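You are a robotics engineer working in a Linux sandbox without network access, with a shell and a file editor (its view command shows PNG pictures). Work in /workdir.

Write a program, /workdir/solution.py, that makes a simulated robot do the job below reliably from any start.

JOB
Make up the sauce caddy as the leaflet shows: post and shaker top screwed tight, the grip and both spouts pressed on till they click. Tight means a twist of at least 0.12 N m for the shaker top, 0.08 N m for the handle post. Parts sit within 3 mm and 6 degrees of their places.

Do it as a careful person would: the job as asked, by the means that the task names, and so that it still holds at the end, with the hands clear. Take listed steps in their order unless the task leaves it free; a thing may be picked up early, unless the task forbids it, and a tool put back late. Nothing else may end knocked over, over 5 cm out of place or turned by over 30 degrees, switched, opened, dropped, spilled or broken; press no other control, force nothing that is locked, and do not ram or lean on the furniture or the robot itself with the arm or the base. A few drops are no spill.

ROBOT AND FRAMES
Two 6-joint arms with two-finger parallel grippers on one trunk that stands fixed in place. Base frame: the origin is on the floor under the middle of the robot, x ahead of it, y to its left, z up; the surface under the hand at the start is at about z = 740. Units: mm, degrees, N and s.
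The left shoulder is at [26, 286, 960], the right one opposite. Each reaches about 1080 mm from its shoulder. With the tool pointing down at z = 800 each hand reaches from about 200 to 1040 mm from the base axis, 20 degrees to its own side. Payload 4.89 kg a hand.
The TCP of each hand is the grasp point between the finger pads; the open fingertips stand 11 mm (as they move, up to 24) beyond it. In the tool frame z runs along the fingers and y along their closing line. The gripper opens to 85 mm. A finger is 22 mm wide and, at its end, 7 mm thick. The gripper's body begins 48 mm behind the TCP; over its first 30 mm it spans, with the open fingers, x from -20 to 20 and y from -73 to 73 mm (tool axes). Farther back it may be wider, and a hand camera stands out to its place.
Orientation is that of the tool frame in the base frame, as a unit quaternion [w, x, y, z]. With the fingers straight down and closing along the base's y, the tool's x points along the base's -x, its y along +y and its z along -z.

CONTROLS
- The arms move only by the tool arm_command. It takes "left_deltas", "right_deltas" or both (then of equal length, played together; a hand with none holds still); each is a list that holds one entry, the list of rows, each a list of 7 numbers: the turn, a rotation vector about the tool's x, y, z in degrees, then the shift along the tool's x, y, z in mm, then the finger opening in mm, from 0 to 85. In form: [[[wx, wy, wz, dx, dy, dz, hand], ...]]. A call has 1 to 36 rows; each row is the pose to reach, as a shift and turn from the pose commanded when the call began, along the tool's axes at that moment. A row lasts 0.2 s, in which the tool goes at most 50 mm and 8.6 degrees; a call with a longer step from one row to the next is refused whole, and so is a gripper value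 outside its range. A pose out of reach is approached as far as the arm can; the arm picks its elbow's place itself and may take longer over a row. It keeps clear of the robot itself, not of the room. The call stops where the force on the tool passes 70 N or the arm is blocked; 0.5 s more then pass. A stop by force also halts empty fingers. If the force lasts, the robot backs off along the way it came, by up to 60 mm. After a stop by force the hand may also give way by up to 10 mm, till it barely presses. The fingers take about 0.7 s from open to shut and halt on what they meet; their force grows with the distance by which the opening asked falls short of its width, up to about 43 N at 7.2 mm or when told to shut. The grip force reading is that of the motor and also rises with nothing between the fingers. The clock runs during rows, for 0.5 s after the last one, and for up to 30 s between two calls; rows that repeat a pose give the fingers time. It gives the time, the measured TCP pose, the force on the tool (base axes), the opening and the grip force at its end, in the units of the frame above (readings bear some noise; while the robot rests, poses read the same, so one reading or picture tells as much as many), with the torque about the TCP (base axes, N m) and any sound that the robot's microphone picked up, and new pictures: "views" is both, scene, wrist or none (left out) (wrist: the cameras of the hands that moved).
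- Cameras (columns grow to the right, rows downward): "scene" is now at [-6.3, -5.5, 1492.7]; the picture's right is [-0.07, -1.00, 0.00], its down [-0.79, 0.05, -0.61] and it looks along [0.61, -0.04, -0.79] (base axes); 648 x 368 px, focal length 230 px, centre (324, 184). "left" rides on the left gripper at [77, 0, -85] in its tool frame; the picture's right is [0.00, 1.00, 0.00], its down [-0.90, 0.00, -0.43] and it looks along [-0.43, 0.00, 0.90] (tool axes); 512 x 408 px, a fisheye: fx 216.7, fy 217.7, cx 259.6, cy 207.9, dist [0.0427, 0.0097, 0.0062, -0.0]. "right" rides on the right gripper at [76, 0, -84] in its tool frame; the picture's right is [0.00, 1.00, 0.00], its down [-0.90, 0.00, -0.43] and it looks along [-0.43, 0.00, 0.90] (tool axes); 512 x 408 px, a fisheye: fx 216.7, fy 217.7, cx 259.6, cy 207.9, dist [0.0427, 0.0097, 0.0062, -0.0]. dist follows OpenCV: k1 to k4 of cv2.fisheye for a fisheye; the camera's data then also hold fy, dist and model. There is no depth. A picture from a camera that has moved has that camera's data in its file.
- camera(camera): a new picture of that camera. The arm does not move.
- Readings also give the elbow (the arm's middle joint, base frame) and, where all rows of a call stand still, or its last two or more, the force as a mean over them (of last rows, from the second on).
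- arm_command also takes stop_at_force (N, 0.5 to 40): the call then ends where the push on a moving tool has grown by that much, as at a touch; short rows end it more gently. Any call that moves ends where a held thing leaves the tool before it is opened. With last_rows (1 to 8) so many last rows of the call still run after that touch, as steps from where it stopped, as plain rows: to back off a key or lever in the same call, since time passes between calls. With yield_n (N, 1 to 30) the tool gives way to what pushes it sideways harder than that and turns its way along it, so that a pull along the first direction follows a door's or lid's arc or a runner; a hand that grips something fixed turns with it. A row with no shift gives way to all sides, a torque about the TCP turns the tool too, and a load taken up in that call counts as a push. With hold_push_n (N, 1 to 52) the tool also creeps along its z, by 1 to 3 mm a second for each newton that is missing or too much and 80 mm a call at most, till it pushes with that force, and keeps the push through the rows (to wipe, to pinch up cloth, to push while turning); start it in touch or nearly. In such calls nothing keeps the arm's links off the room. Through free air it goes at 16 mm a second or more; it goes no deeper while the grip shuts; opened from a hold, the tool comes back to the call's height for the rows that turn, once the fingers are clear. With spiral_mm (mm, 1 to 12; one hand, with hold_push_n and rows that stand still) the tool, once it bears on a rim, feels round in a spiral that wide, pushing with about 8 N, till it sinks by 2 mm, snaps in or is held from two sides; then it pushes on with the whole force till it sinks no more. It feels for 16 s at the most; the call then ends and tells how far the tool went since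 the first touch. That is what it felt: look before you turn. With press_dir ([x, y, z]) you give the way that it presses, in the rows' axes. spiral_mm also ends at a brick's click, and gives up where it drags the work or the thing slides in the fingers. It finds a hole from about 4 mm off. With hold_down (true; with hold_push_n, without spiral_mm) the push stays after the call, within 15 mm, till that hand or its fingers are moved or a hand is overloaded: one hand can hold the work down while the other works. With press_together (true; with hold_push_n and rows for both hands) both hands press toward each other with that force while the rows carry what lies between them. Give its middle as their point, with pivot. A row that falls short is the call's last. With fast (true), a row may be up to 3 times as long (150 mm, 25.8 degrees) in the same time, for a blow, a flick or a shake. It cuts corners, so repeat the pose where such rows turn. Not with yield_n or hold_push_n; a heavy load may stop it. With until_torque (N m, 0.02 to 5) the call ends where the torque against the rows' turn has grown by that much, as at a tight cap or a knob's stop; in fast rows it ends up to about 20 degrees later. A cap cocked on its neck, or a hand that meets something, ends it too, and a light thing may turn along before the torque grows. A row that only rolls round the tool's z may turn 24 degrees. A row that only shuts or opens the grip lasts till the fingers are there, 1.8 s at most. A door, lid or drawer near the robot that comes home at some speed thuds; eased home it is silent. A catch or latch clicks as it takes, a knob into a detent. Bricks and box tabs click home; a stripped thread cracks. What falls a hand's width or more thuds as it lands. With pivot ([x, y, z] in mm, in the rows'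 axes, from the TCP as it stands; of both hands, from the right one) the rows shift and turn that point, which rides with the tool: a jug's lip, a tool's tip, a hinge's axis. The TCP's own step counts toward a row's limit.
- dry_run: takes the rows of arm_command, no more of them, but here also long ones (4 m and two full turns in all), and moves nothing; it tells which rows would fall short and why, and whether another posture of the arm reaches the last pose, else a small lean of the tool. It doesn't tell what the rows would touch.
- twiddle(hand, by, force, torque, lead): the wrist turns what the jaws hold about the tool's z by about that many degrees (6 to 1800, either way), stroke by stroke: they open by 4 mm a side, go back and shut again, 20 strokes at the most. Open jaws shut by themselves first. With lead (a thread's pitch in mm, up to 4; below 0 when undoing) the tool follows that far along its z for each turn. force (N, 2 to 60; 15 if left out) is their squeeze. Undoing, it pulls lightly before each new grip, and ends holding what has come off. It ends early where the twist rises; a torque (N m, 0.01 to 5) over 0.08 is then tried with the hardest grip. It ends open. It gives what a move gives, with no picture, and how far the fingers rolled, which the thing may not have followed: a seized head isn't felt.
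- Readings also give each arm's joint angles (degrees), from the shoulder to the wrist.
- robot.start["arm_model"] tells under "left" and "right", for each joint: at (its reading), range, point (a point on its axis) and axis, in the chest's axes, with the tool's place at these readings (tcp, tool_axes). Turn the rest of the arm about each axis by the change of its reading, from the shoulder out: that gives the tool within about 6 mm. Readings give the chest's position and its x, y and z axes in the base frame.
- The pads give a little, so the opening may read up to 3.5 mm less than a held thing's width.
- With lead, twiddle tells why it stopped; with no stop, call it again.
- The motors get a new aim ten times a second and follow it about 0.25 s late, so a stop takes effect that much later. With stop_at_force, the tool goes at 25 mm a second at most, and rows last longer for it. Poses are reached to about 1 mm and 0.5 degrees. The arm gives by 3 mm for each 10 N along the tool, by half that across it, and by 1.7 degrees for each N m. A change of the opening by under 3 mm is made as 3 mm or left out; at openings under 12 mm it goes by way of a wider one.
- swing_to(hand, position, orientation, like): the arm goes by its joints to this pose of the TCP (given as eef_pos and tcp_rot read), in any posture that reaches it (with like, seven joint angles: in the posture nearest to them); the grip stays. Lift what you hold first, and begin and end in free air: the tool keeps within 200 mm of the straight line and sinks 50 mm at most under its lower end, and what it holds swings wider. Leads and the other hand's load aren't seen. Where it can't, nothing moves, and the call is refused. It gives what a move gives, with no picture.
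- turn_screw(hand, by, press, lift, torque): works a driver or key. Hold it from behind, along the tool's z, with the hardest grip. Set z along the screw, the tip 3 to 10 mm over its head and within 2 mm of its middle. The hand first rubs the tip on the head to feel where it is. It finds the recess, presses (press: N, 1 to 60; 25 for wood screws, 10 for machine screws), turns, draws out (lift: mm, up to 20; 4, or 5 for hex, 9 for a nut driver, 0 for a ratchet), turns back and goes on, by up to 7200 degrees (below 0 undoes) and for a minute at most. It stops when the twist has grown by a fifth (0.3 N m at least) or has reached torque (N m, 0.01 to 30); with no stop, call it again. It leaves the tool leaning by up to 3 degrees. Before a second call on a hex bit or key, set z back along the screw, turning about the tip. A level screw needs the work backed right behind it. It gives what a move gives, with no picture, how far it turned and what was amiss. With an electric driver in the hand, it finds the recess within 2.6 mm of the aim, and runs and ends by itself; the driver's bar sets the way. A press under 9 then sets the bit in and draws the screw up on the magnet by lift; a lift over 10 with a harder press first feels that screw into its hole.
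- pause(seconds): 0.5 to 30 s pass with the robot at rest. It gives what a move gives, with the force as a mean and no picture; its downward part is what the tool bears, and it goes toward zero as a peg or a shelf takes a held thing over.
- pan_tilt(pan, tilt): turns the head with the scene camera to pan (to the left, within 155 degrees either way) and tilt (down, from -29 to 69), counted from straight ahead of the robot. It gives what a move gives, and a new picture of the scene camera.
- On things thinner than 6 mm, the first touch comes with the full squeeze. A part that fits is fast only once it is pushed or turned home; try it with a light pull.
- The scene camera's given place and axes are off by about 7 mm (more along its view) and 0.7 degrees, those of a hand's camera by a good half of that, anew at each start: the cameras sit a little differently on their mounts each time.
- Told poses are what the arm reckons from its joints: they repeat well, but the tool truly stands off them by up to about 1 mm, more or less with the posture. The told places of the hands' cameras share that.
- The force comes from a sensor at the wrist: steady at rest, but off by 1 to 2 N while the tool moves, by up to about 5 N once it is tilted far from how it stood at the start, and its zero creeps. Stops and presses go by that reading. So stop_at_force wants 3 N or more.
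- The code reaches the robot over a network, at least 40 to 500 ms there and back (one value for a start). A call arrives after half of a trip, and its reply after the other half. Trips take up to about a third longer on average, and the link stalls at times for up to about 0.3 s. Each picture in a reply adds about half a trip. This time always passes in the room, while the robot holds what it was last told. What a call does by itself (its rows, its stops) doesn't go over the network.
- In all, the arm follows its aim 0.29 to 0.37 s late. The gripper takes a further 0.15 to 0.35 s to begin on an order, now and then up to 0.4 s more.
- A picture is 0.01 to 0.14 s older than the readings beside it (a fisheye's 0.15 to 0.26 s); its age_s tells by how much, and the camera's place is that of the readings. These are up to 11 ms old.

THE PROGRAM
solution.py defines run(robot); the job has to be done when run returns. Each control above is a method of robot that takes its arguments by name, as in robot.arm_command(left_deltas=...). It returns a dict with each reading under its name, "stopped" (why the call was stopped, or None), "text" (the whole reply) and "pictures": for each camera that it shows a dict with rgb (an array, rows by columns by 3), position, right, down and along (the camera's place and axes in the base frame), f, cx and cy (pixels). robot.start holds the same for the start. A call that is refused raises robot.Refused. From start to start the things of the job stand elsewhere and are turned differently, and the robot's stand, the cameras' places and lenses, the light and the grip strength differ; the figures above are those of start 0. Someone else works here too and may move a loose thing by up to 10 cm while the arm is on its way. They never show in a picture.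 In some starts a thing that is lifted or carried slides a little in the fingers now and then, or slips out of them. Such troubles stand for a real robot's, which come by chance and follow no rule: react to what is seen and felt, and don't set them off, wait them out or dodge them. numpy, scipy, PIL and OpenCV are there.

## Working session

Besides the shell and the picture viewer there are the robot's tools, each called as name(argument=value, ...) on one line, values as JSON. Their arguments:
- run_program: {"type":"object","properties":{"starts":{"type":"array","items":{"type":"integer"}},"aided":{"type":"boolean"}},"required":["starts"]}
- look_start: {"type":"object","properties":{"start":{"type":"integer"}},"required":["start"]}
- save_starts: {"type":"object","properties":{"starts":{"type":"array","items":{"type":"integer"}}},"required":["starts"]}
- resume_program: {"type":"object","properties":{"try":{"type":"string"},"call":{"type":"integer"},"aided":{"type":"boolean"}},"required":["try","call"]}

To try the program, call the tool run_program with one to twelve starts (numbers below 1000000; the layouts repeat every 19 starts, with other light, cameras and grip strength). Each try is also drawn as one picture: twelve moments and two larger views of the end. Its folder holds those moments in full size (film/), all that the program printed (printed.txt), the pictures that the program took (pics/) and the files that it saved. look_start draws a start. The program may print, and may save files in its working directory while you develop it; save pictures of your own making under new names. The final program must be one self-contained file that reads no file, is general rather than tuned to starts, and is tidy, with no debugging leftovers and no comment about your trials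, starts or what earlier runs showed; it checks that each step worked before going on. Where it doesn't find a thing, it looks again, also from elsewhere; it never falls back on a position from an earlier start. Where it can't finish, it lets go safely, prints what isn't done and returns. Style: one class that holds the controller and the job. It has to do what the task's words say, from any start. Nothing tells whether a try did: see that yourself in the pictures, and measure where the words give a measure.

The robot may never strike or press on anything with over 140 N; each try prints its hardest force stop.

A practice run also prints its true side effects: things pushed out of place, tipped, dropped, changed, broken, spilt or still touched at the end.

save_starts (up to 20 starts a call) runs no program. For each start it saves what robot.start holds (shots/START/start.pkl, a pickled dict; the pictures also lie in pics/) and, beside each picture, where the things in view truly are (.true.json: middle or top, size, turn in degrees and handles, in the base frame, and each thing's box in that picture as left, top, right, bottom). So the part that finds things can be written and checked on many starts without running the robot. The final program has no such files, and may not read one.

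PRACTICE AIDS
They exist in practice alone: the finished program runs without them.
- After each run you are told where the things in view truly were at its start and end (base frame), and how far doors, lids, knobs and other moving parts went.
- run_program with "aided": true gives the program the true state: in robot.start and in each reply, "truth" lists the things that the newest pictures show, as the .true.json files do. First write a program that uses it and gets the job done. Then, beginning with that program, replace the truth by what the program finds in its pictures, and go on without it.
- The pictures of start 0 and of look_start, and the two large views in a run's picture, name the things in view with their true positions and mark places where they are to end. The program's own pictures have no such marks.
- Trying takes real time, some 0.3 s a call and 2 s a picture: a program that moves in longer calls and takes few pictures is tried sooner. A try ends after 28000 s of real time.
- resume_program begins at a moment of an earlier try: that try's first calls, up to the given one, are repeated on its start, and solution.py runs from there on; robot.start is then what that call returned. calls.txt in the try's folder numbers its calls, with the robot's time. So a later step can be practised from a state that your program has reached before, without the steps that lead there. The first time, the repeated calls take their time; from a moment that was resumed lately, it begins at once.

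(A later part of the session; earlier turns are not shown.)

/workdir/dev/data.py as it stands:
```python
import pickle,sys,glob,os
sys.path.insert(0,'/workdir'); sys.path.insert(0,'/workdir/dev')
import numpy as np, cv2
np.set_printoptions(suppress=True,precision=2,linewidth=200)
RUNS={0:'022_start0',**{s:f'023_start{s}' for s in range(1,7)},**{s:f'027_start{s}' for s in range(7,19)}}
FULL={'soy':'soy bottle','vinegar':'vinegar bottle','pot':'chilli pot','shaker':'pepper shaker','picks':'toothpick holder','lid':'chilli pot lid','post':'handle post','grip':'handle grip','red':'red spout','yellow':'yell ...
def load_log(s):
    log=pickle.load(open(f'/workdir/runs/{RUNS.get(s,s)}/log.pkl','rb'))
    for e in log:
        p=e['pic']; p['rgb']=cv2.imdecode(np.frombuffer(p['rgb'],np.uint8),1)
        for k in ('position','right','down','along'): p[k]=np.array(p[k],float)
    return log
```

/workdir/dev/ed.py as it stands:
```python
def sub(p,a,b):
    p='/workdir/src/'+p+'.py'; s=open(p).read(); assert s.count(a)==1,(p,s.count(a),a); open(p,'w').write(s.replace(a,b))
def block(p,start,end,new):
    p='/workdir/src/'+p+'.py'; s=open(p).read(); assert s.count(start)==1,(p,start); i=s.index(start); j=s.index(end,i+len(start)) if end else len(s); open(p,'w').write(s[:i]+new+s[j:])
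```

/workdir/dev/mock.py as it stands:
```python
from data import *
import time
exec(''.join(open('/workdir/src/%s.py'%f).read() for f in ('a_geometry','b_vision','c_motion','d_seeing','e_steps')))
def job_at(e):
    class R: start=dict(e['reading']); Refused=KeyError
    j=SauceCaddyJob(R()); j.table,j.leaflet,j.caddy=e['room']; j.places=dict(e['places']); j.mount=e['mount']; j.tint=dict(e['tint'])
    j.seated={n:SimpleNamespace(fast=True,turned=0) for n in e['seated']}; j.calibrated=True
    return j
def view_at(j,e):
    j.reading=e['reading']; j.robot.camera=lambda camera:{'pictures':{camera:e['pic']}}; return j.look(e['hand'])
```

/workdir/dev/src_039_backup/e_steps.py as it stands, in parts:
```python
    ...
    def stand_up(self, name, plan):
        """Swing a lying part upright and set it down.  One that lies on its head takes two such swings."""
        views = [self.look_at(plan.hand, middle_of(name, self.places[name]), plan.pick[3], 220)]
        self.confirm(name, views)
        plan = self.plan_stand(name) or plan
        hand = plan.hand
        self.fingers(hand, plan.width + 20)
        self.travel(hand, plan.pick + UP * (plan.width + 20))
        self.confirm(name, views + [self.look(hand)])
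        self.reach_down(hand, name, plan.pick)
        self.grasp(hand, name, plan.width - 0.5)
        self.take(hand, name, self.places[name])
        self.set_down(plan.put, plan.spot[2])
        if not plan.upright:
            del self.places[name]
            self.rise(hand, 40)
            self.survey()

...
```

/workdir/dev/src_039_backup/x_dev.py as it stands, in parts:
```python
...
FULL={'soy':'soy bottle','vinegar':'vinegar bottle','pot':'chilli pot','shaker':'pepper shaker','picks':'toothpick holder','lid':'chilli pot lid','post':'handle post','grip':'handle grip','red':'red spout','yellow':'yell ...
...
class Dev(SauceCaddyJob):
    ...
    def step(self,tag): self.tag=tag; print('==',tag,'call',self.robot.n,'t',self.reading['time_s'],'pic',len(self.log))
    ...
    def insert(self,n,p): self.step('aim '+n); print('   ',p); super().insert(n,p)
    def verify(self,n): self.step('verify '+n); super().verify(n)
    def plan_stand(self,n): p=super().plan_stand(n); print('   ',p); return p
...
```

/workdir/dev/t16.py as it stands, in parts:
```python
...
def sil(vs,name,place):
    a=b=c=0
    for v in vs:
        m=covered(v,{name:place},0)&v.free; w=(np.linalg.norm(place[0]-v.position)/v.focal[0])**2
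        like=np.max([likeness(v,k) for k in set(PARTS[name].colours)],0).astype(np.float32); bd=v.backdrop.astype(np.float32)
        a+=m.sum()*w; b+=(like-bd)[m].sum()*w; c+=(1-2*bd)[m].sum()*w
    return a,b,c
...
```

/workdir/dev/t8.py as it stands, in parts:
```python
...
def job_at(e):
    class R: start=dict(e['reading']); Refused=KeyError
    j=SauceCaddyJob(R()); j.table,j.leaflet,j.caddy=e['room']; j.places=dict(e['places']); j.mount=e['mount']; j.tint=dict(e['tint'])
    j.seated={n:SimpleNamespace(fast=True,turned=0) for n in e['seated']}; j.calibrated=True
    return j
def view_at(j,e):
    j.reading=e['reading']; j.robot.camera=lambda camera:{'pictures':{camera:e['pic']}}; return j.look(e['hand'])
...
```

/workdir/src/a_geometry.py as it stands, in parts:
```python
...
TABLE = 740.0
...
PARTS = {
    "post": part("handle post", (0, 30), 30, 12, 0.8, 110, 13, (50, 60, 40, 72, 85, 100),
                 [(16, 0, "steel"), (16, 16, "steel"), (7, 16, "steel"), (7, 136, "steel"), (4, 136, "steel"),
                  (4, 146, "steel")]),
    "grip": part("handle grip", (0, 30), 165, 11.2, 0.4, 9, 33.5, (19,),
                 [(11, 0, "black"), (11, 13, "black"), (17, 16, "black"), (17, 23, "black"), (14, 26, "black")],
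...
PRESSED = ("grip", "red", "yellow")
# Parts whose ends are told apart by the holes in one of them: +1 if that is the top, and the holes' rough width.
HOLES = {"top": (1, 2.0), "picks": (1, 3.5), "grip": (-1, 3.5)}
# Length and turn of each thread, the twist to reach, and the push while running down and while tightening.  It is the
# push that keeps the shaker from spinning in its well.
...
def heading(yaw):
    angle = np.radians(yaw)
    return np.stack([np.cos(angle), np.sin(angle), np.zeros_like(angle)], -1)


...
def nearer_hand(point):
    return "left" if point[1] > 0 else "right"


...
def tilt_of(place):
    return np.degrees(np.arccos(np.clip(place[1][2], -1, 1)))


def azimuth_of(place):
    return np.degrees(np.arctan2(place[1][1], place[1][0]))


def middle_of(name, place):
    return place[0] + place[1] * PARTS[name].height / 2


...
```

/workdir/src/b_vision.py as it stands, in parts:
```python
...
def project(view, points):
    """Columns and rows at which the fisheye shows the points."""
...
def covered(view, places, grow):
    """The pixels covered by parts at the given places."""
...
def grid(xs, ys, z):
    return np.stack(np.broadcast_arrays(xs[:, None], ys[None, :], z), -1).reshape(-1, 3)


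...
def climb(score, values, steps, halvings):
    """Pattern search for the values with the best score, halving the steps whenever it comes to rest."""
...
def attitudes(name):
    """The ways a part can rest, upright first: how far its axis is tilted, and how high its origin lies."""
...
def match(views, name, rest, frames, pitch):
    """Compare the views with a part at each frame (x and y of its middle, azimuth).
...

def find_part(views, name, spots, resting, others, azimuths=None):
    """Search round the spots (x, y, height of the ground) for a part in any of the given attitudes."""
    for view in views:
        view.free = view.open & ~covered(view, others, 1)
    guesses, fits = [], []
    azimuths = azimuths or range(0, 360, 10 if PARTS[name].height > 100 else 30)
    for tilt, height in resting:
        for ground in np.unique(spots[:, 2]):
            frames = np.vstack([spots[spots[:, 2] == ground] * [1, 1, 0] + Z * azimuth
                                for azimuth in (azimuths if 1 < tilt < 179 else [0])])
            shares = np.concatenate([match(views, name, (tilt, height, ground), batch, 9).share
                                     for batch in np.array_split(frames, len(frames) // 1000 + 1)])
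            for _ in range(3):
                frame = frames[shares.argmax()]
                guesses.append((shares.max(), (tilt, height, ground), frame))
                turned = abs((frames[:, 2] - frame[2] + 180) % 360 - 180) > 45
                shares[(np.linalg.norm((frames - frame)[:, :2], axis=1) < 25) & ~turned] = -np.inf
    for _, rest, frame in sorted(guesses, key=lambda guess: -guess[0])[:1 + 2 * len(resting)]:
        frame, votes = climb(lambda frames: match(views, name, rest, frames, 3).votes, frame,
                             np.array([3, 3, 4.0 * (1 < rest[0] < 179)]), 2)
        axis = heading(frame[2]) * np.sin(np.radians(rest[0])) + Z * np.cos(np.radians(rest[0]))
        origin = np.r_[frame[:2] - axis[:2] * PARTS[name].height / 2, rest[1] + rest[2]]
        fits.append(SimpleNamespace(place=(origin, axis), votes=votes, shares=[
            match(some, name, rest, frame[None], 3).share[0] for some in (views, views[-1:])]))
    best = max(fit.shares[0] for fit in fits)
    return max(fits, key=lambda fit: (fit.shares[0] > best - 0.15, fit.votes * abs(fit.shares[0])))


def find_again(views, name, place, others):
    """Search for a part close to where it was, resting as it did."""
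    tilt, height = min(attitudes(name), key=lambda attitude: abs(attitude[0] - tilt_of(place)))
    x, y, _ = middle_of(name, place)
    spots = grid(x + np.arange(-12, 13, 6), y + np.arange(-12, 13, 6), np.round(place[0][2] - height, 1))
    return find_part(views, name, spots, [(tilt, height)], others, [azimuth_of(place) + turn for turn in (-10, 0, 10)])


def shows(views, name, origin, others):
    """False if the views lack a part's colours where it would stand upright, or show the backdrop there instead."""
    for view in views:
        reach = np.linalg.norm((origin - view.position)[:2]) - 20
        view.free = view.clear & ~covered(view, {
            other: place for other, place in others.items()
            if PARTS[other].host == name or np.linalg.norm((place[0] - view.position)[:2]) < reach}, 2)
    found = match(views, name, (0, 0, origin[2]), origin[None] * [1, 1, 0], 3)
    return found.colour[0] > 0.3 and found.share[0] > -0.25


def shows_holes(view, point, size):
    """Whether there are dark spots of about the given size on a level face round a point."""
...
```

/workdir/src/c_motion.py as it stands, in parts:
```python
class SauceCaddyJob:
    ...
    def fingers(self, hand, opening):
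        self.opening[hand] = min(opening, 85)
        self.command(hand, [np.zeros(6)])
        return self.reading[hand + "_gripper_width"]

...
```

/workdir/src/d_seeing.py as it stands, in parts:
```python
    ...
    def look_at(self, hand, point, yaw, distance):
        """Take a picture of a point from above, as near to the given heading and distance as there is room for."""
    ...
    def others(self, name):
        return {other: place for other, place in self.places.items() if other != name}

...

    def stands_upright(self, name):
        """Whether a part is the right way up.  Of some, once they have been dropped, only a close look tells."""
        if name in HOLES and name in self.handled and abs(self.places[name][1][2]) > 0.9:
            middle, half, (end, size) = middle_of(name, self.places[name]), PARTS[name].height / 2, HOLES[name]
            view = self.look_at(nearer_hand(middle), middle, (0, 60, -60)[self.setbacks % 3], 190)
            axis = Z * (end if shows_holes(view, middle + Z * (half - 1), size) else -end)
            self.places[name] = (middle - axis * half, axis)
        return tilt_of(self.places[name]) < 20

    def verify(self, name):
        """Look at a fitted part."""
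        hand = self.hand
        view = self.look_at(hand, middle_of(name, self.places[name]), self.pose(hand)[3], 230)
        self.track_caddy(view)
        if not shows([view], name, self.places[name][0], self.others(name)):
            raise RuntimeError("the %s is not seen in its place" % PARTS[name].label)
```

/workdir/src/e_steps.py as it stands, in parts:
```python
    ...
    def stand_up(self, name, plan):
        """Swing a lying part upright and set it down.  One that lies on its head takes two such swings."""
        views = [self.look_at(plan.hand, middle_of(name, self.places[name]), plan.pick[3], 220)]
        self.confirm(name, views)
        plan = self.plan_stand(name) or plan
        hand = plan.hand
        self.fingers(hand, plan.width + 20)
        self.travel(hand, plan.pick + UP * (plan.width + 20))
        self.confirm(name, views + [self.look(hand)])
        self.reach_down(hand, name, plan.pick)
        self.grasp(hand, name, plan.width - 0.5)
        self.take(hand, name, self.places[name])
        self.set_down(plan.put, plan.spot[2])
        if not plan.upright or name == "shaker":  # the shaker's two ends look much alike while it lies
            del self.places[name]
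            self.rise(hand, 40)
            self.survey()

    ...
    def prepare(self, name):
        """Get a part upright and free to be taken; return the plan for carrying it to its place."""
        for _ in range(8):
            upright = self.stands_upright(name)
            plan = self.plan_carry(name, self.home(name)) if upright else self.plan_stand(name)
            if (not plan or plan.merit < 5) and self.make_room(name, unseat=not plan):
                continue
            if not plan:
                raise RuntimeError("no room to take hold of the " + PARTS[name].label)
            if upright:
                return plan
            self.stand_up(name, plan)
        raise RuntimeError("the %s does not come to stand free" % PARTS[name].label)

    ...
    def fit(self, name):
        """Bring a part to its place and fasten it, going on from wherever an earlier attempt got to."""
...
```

View /workdir/runs/043_start75/film.png

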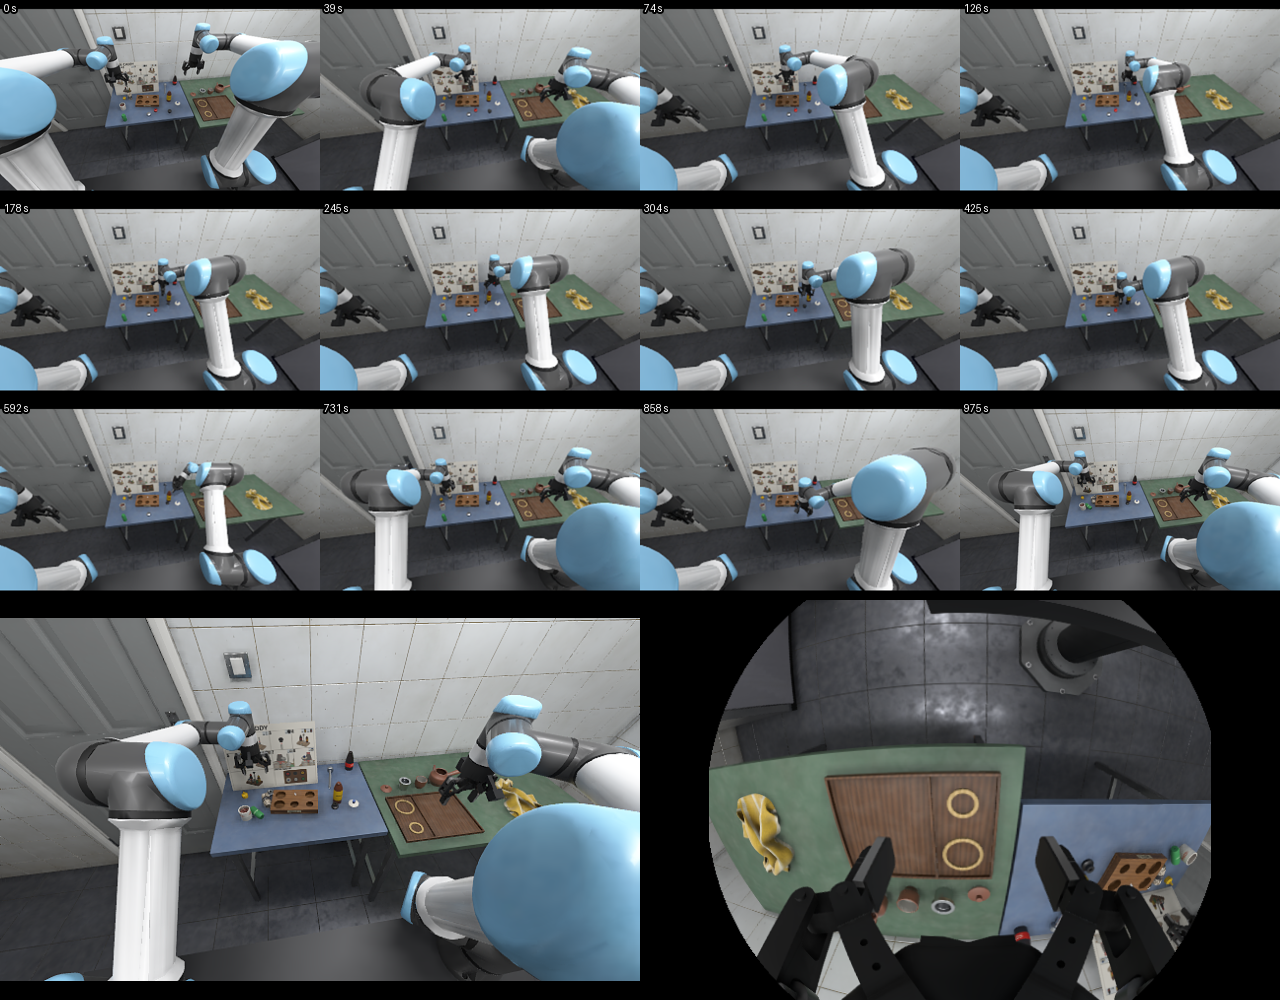

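```bash
cd /workdir/dev; python3 - <<'E'
from data import *
L=load_log('043_start75')
for k,e in enumerate(L[38:56],38):
    r=e['reading']; h=e['hand']; print(k,e['tag'],r['time_s'],h,r[h+'_eef_pos'],r[h+'_gripper_width'],r[h+'_contact_force'],e['truth']['handle grip']['centre'],int(e['pic']['rgb'].mean()))
E
```

```text
38 insp grip 297.4 right [731.1, -221.4, 890.5] 85.0 [0.1, 0.2, -0.3] [628.0, -154.0, 753.0] 74
39 insp grip 301.9 right [657.6, -168.0, 852.2] 85.0 [0.0, 0.0, -0.6] [628.0, -154.0, 753.0] 75
40 move 331.8 right [629.5, -173.7, 907.4] 85.3 [0.3, 0.5, -0.6] [666.0, -129.0, 753.0] 77
41 insp grip 336.8 right [777.6, -71.9, 832.6] 85.3 [0.4, -0.2, -0.2] [666.0, -129.0, 753.0] 70
42 insp grip 340.8 right [594.2, -249.8, 832.6] 85.3 [0.3, 0.2, -0.3] [666.0, -129.0, 753.0] 69
43 insp grip 346.6 right [608.2, -17.3, 832.9] 85.3 [0.0, 0.0, -0.9] [666.0, -129.0, 753.0] 66
44 insp grip 350.6 right [777.9, -187.5, 831.7] 85.3 [0.6, 0.4, -0.1] [666.0, -129.0, 753.0] 76
45 insp grip 355.8 right [687.4, -154.6, 852.5] 85.3 [0.4, 0.3, 0.0] [666.0, -129.0, 753.0] 73
46 move 386.3 right [649.5, -173.7, 907.7] 85.3 [0.2, -0.4, -0.7] [666.0, -129.0, 753.0] 72
47 insp grip 391.4 right [777.4, -70.5, 832.9] 85.3 [0.2, -0.3, -1.1] [666.0, -129.0, 753.0] 71
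48 insp grip 396.4 right [594.0, -250.4, 832.4] 85.3 [0.5, 0.1, -1.0] [666.0, -129.0, 753.0] 63
49 insp grip 402.3 right [608.1, -17.4, 833.3] 85.3 [-0.1, -0.3, -0.6] [666.0, -129.0, 753.0] 69
50 insp grip 407.2 right [777.9, -186.2, 832.1] 85.3 [0.1, -0.1, -0.8] [666.0, -129.0, 753.0] 78
51 insp grip 412.4 right [686.7, -154.6, 851.6] 85.3 [0.9, -0.5, -1.0] [666.0, -129.0, 753.0] 74
52 move 443.8 right [648.7, -174.4, 906.7] 85.3 [-0.1, 0.4, -1.3] [666.0, -129.0, 753.0] 72
53 insp grip 448.9 right [777.9, -70.2, 832.7] 85.3 [0.2, 0.8, -0.7] [666.0, -129.0, 753.0] 73
54 insp grip 452.9 right [592.9, -248.6, 832.8] 85.3 [0.3, 0.0, -0.3] [666.0, -129.0, 753.0] 71
55 insp grip 458.7 right [607.1, -16.9, 832.1] 85.3 [0.0, 0.2, -0.6] [666.0, -129.0, 753.0] 72
```

```bash
cd /workdir/dev; cat > t17.py <<'E'
exec(open('t16.py').read().split('def one(run)')[0])
def one(run):
    out=[]; L=load_log(run)
    for k in range(1,len(L)-4):
        e=L[k]; name=e['tag'].split()[-1]
        if e['tag'].startswith('insp') and L[k-1]['tag']!=e['tag'] and L[k+4]['tag']==e['tag'] and not(run.endswith('75') and k>42):
            t=L[k+4]['truth'][FULL[name]]; j=job_at(e); vs=[view_at(j,x) for x in L[k:k+5]]; x,y=np.array(t['centre'][:2])+[2,-3]
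            res=[]
            for sel in (vs[:4],vs):
                fits=find_part(sel,name,grid(x+np.arange(-12,13,6),y+np.arange(-12,13,6),TABLE),attitudes(name),j.others(name))
                res.append([(tilt_of(r.place),azimuth_of(r.place),np.linalg.norm(middle_of(name,r.place)-t['centre']),r.votes,r.shares[0],*sil(sel,name,r.place)) for r in fits])
            out.append((run,name,t['tilt'],t['yaw'],res))
    return out
with Pool(2) as p: R=sum(p.map(one,['043_start73','043_start74','043_start75'],1),[])
pickle.dump(R,open('/tmp/R17.pkl','wb'))
for run,name,tilt,yaw,res in R:
    s=''
    for fits in res[1:]:
        best=max(f[4] for f in fits)
        keys=[lambda f:(f[4]>best-.15,f[3]*abs(f[4])),lambda f:f[4],lambda f:f[6]]
        s+=' '.join('| %3.0f %4.0f e%.1f s%.2f'%(*max(fits,key=k)[:3],max(fits,key=k)[4]) for k in keys)
    print(run[-2:],name,tilt,int(yaw),s)
E
OMP_NUM_THREADS=1 python3 t17.py
```

```text
73 grip 70 -131 | 180    0 e2.2 s0.72 |  69    4 e2.6 s0.74 |   0    0 e3.1 s0.66
73 grip 68 140 |  69   57 e1.0 s0.78 |  69   57 e1.0 s0.78 |  69   57 e1.0 s0.78
73 grip 180 60 | 180    0 e1.2 s0.82 | 180    0 e1.2 s0.82 | 180    0 e1.2 s0.82
73 grip 180 23 | 180    0 e1.0 s0.78 | 180    0 e1.0 s0.78 | 180    0 e1.0 s0.78
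73 grip 180 -47 | 180    0 e0.5 s0.78 | 180    0 e0.5 s0.78 | 180    0 e0.5 s0.78
73 grip 69 178 |  69  -93 e0.9 s0.80 |  69  -93 e0.9 s0.80 |  69  -93 e0.9 s0.80
73 grip 70 -123 | 180    0 e2.5 s0.72 |  69   28 e2.5 s0.74 |   0    0 e3.3 s0.63
73 grip 68 -47 | 180    0 e2.1 s0.72 |  69 -148 e1.5 s0.74 |  69 -148 e1.5 s0.74
73 red 0 99 |   0    0 e0.9 s0.85 |   0    0 e0.9 s0.85 |   0    0 e0.9 s0.85
73 red 123 140 | 123   62 e0.8 s0.79 | 123   62 e0.8 s0.79 | 123   62 e0.8 s0.79
73 red 0 148 |   0    0 e0.9 s0.86 |   0    0 e0.9 s0.86 |   0    0 e0.9 s0.86
73 yellow 0 -81 |   0    0 e1.0 s0.90 |   0    0 e1.0 s0.90 |   0    0 e1.0 s0.90
73 yellow 0 -124 |   0    0 e0.7 s0.90 |   0    0 e0.7 s0.90 |   0    0 e0.7 s0.90
73 top 0 -57 |   0    0 e0.5 s0.88 |   0    0 e0.5 s0.88 |   0    0 e0.5 s0.88
73 picks 90 29 |  90  119 e1.3 s0.84 |  90  119 e1.3 s0.84 |  90  119 e1.3 s0.84
73 shaker 90 -91 |  90  180 e0.9 s0.88 |  90  180 e0.9 s0.88 |  90  180 e0.9 s0.88
74 grip 67 -45 | 180    0 e1.6 s0.77 |  69 -146 e1.5 s0.80 |  69 -146 e1.5 s0.80
74 grip 180 -129 | 180    0 e1.2 s0.87 | 180    0 e1.2 s0.87 | 180    0 e1.2 s0.87
74 grip 68 -94 |  69   31 e1.0 s0.81 |  69   31 e1.0 s0.81 |  69   31 e1.0 s0.81
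74 grip 180 72 | 180    0 e1.0 s0.85 | 180    0 e1.0 s0.85 | 180    0 e1.0 s0.85
74 grip 180 35 | 180    0 e1.0 s0.86 | 180    0 e1.0 s0.86 | 180    0 e1.0 s0.86
74 grip 67 65 |  69  -34 e2.1 s0.80 |  69  -34 e2.1 s0.80 |  69  -34 e2.1 s0.80
74 grip 67 59 |  69  -42 e1.3 s0.80 |  69  -42 e1.3 s0.80 |  69  -42 e1.3 s0.80
74 grip 180 82 | 180    0 e1.0 s0.88 | 180    0 e1.0 s0.88 |  69 -108 e4.8 s0.77
74 red 0 31 |   0    0 e1.3 s0.85 |   0    0 e1.3 s0.85 |   0    0 e1.3 s0.85
74 red 0 129 |   0    0 e1.1 s0.86 |   0    0 e1.1 s0.86 |   0    0 e1.1 s0.86
74 red 123 146 | 123   56 e0.5 s0.79 | 123   56 e0.5 s0.79 | 123   56 e0.5 s0.79
74 yellow 0 136 |   0    0 e0.7 s0.92 |   0    0 e0.7 s0.92 |   0    0 e0.7 s0.92
74 yellow 0 127 |   0    0 e0.9 s0.90 |   0    0 e0.9 s0.90 |   0    0 e0.9 s0.90
74 lid 0 -123 |   0    0 e0.5 s0.81 |   0    0 e0.5 s0.81 |   0    0 e0.5 s0.81
74 top 180 -86 | 180    0 e1.8 s0.84 | 180    0 e1.8 s0.84 | 180    0 e1.8 s0.84
74 picks 90 91 |  90    1 e1.1 s0.86 |  90    1 e1.1 s0.86 |  90 -179 e1.8 s0.85
74 shaker 90 45 |  90  -44 e0.2 s0.92 |  90  -44 e0.2 s0.92 |  90  136 e2.3 s0.87
75 grip 67 -37 | 180    0 e1.9 s0.66 |  69   17 e3.0 s0.70 |   0    0 e2.5 s0.61
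75 grip 67 164 |  69   34 e1.0 s0.72 |  69   34 e1.0 s0.72 |  69   34 e1.0 s0.72
75 grip 68 18 |  69  -38 e1.2 s0.71 |  69  -38 e1.2 s0.71 |  69  -38 e1.2 s0.71
75 grip 0 -74 |   0    0 e0.5 s0.80 |   0    0 e0.5 s0.80 |   0    0 e0.5 s0.80
75 grip 180 -160 | 180    0 e0.5 s0.61 | 180    0 e0.5 s0.61 |  69 -172 e2.1 s0.56
```

```bash
cd /workdir/dev; cat > t18.py <<'E'
from mock import *
from multiprocessing import Pool
def one(run):
    out=[]; L=load_log(run); tiles=[]
    for k in range(1,len(L)-4):
        e=L[k]; name='grip'
        if e['tag']=='insp grip' and L[k-1]['tag']!=e['tag'] and L[k+4]['tag']==e['tag'] and not(run.endswith('75') and k>42):
            t=L[k+4]['truth'][FULL[name]]
            if not 60<t['tilt']<100: continue
            j=job_at(e); vs=[view_at(j,x) for x in L[k:k+5]]; x,y=t['centre'][:2]
            for v in vs: v.free=v.open&~covered(v,j.others(name),1)
            rest=(*attitudes(name)[1],TABLE); s=''
            for key in ('votes','share'):
                sc=lambda fr:getattr(match(vs,name,rest,fr,3),key)
                fits=[climb(sc,np.array([x,y,az],float),np.array([2,2,8.]),2) for az in range(0,360,45)]
                f,v=max(fits,key=lambda f:f[1]); s+=' | %s az %4.0f e %.1f %.2f'%(key,(f[2]+180)%360-180,np.hypot(f[0]-x,f[1]-y),v)
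                if key=='share': az=f[2]; fx=f
            out.append('%s %d %s'%(run[-2:],t['yaw'],s))
            v=vs[-1]; p=np.array(t['centre']); c=project(v,p[None])[0]; sz=30*v.focal[0]/np.linalg.norm(p-v.position)
            M=np.float32([[sz/60,0,c[0]-sz],[0,sz/60,c[1]-sz]])
            im=np.clip(cv2.warpAffine(L[k+4]['pic']['rgb'],M,(120,120),flags=cv2.WARP_INVERSE_MAP|cv2.INTER_CUBIC)*1.8,0,255).astype(np.uint8)
            q=(project(v,np.array([p,p+25*heading(az)]))-(c-sz))*60/sz; cv2.arrowedLine(im,*[tuple(map(int,a)) for a in q],(255,255,0),1); tiles.append(im)
    return out,tiles
with Pool(2) as p: R=p.map(one,['043_start73','043_start74','043_start75'],1)
print('\n'.join(sum((r[0] for r in R),[]))); cv2.imwrite('/tmp/a.png',np.hstack(sum((r[1] for r in R),[]))[...,::-1])
E
OMP_NUM_THREADS=1 python3 t18.py
```

```text
73 -131  | votes az  138 e 0.5 3414.68 | share az  135 e 0.0 0.77
73 140  | votes az   59 e 0.7 3463.40 | share az   59 e 0.7 0.78
73 178  | votes az  -92 e 0.7 2859.58 | share az  -92 e 0.7 0.81
73 -123  | votes az  154 e 0.5 3426.58 | share az  154 e 0.5 0.76
73 -47  | votes az -149 e 1.1 3348.73 | share az -149 e 1.1 0.75
74 -45  | votes az -142 e 1.1 3798.08 | share az -148 e 0.7 0.81
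74 -94  | votes az   33 e 0.5 3257.97 | share az   31 e 0.7 0.81
74 65  | votes az  -32 e 1.1 2830.41 | share az  -32 e 1.1 0.81
74 59  | votes az  -38 e 0.7 3207.56 | share az  -38 e 0.7 0.81
75 -37  | votes az -112 e 1.0 2843.91 | share az -112 e 1.0 0.72
75 164  | votes az   37 e 0.7 2203.20 | share az   37 e 0.7 0.72
75 18  | votes az  -37 e 1.1 2098.79 | share az  -37 e 1.1 0.72
```

View /tmp/a.png

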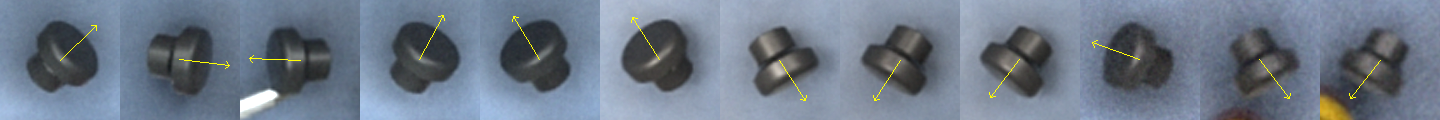

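```bash
cd /workdir/dev; cat > /tmp/e2.py <<'E'
from ed import *
sub('a_geometry','''# Parts whose ends are told apart by the holes in one of them: +1 if that is the top, and the holes' rough width.
HOLES = {"top": (1, 2.0), "picks": (1, 3.5), "grip": (-1, 3.5)}
''','''HOLES = {"top": 2.0, "picks": 3.5}  # rough width of the holes that tell these parts' tops from their undersides
''')
sub('b_vision','''def find_part(views, name, spots, resting, others, azimuths=None):
    """Search round the spots (x, y, height of the ground) for a part in any of the given attitudes."""
''','''def find_part(views, name, spots, resting, others, azimuths=None, leeway=0.15):
    """Search round the spots (x, y, height of the ground) for a part in any of the given attitudes.

    Among the fits that come within `leeway` of the best share, the one that explains the most pixels wins.
    """
''')
sub('b_vision','(fit.shares[0] > best - 0.15, fit.votes','(fit.shares[0] >= best - leeway, fit.votes')
block('b_vision','def find_again(views, name, place, others):','def shows(views, name, origin, others):','''def spots_round(name, place, pitch):
    """Spots on the ground close to a part's middle, and the attitude in which it rests there."""
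    tilt, height = min(attitudes(name), key=lambda attitude: abs(attitude[0] - tilt_of(place)))
    (x, y, _), ticks = middle_of(name, place), np.arange(-12, 13, pitch)
    return grid(x + ticks, y + ticks, np.round(place[0][2] - height, 1)), (tilt, height)


def find_again(views, name, place, others):
    """Search for a part close to where it was, resting as it did."""
    spots, attitude = spots_round(name, place, 6)
    return find_part(views, name, spots, [attitude], others, [azimuth_of(place) + turn for turn in (-10, 0, 10)])


''')
block('d_seeing','    def stands_upright(self, name):','    def verify(self, name):','''    def inspect(self, name):
        """Look at a part from all round and from above, to see how it has come to rest."""
        middle, half = middle_of(name, self.places[name]), PARTS[name].height / 2
        hand, turn = nearer_hand(middle), (0, 25, -25)[self.setbacks % 3]
        self.fingers(hand, 85)
        views = [self.look_at(hand, middle + aside * heading(yaw + 90), yaw, 170)
                 for yaw in (turn - 45, turn + 45) for aside in (120, -120)]
        views.append(self.look_at(hand, middle, turn, 190))
        spots, _ = spots_round(name, self.places[name], 3)
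        found = find_part(views, name, spots, attitudes(name), self.others(name), leeway=0)
        if found.shares[0] < 0.3:
            raise RuntimeError("the %s is not where it was" % PARTS[name].label)
        middle, axis = middle_of(name, found.place), found.place[1]
        if name in HOLES and abs(axis[2]) > 0.9:
            axis = Z if shows_holes(views[-1], middle + Z * (half - 1), HOLES[name]) else -Z
        self.places[name] = (middle - axis * half, axis)

''')
sub('e_steps','''        if not plan.upright or name == "shaker":  # the shaker's two ends look much alike while it lies
''','''        if not plan.upright:
''')
sub('e_steps','''            upright = self.stands_upright(name)
''','''            if name in self.handled and name != "post":  # the long post is plain to see from anywhere
                self.inspect(name)
            upright = tilt_of(self.places[name]) < 20
''')
E
PYTHONPATH=. python3 /tmp/e2.py; awk 'length>120' ../src/[a-e]*.py
cat > t19.py <<'E'
from mock import *
from multiprocessing import Pool
def one(run):
    out=[]; L=load_log(run); rng=np.random.default_rng(1)
    for k in range(1,len(L)-4):
        e=L[k]; name=e['tag'].split()[-1]
        if e['tag'].startswith('insp') and L[k-1]['tag']!=e['tag'] and L[k+4]['tag']==e['tag'] and not(run.endswith('75') and k>42):
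            t=L[k+4]['truth'][FULL[name]]; j=job_at(e); it=iter(L[k:k+5])
            j.look_at=lambda *a:view_at(j,next(it)); j.fingers=lambda *a:0
            j.places[name]=(np.r_[t['centre'][:2]+rng.uniform(-4,4,2),TABLE],Z); t0=time.time(); j.inspect(name); p=j.places[name]
            out.append('%s %s %d %d>%.0f az %.0f e%.1f'%(run[-2:],name,t['yaw'],t['tilt'],tilt_of(p),azimuth_of(p),np.linalg.norm(middle_of(name,p)-t['centre'])))
    return out
with Pool(2) as p: R=sum(p.map(one,['043_start73','043_start74','043_start75'],1),[])
print(' | '.join(R))
E
time OMP_NUM_THREADS=1 python3 t19.py
```

```text
73 grip -131 70>69 az 137 e0.2 | 73 grip 140 68>69 az 61 e0.6 | 73 grip 60 180>180 az 0 e1.0 | 73 grip 23 180>180 az 0 e0.4 | 73 grip -47 180>180 az 0 e0.4 | 73 grip 178 69>69 az -92 e0.7 | 73 grip -123 70>69 az 150 e0.6 | 73 grip -47 68>69 az -150 e1.6 | 73 red 99 0>0 az 0 e1.1 | 73 red 140 123>123 az 63 e0.4 | 73 red 148 0>0 az 0 e0.6 | 73 yellow -81 0>0 az 0 e0.8 | 73 yellow -124 0>0 az 0 e0.9 | 73 top -57 0>0 az 0 e0.6 | 73 picks 29 90>90 az 118 e0.7 | 73 shaker -91 90>90 az 180 e0.7 | 74 grip -45 67>69 az -146 e1.8 | 74 grip -129 180>180 az 0 e1.9 | 74 grip -94 68>69 az 32 e1.0 | 74 grip 72 180>180 az 0 e1.1 | 74 grip 35 180>180 az 0 e1.1 | 74 grip 65 67>69 az -34 e1.3 | 74 grip 59 67>69 az -39 e1.1 | 74 grip 82 180>180 az 0 e1.6 | 74 red 31 0>0 az 0 e1.5 | 74 red 129 0>0 az 0 e1.1 | 74 red 146 123>123 az 60 e0.4 | 74 yellow 136 0>0 az 0 e0.5 | 74 yellow 127 0>0 az 0 e1.0 | 74 lid -123 0>0 az 0 e1.2 | 74 top -86 180>180 az -180 e2.0 | 74 picks 91 90>90 az 1 e1.5 | 74 shaker 45 90>90 az -45 e0.5 | 75 grip -37 67>69 az -112 e1.2 | 75 grip 164 67>69 az 34 e1.3 | 75 grip 18 68>69 az -36 e1.1 | 75 grip -74 0>0 az 0 e0.4 | 75 grip -160 180>180 az 0 e0.4
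real	0m15.630s
user	0m26.290s
sys	0m0.618s
```

```bash
cd /workdir; sed -i "s/^SEED=.*/SEED=2; POOL=list(PARTS); NDROP=3/" src/x_drop.py; python3 - <<'E'
p='/workdir/src/x_dev.py'; s=open(p).read()
if 'def inspect' not in s:
    s=s.replace("    def verify(self,n):","    def inspect(self,n):\n        self.step('inspect '+n); super().inspect(n); t=self.truth.get(FULL[n]); print('  insp',n,middle_of(n,self.places[n]),round(tilt_of(self.places[n])),*((t['centre'],t['tilt']) if t else ()))\n    def verify(self,n):")
    open(p,'w').write(s)
E
./build.sh x_dev x_drop
```

```text
1603 solution.py
```

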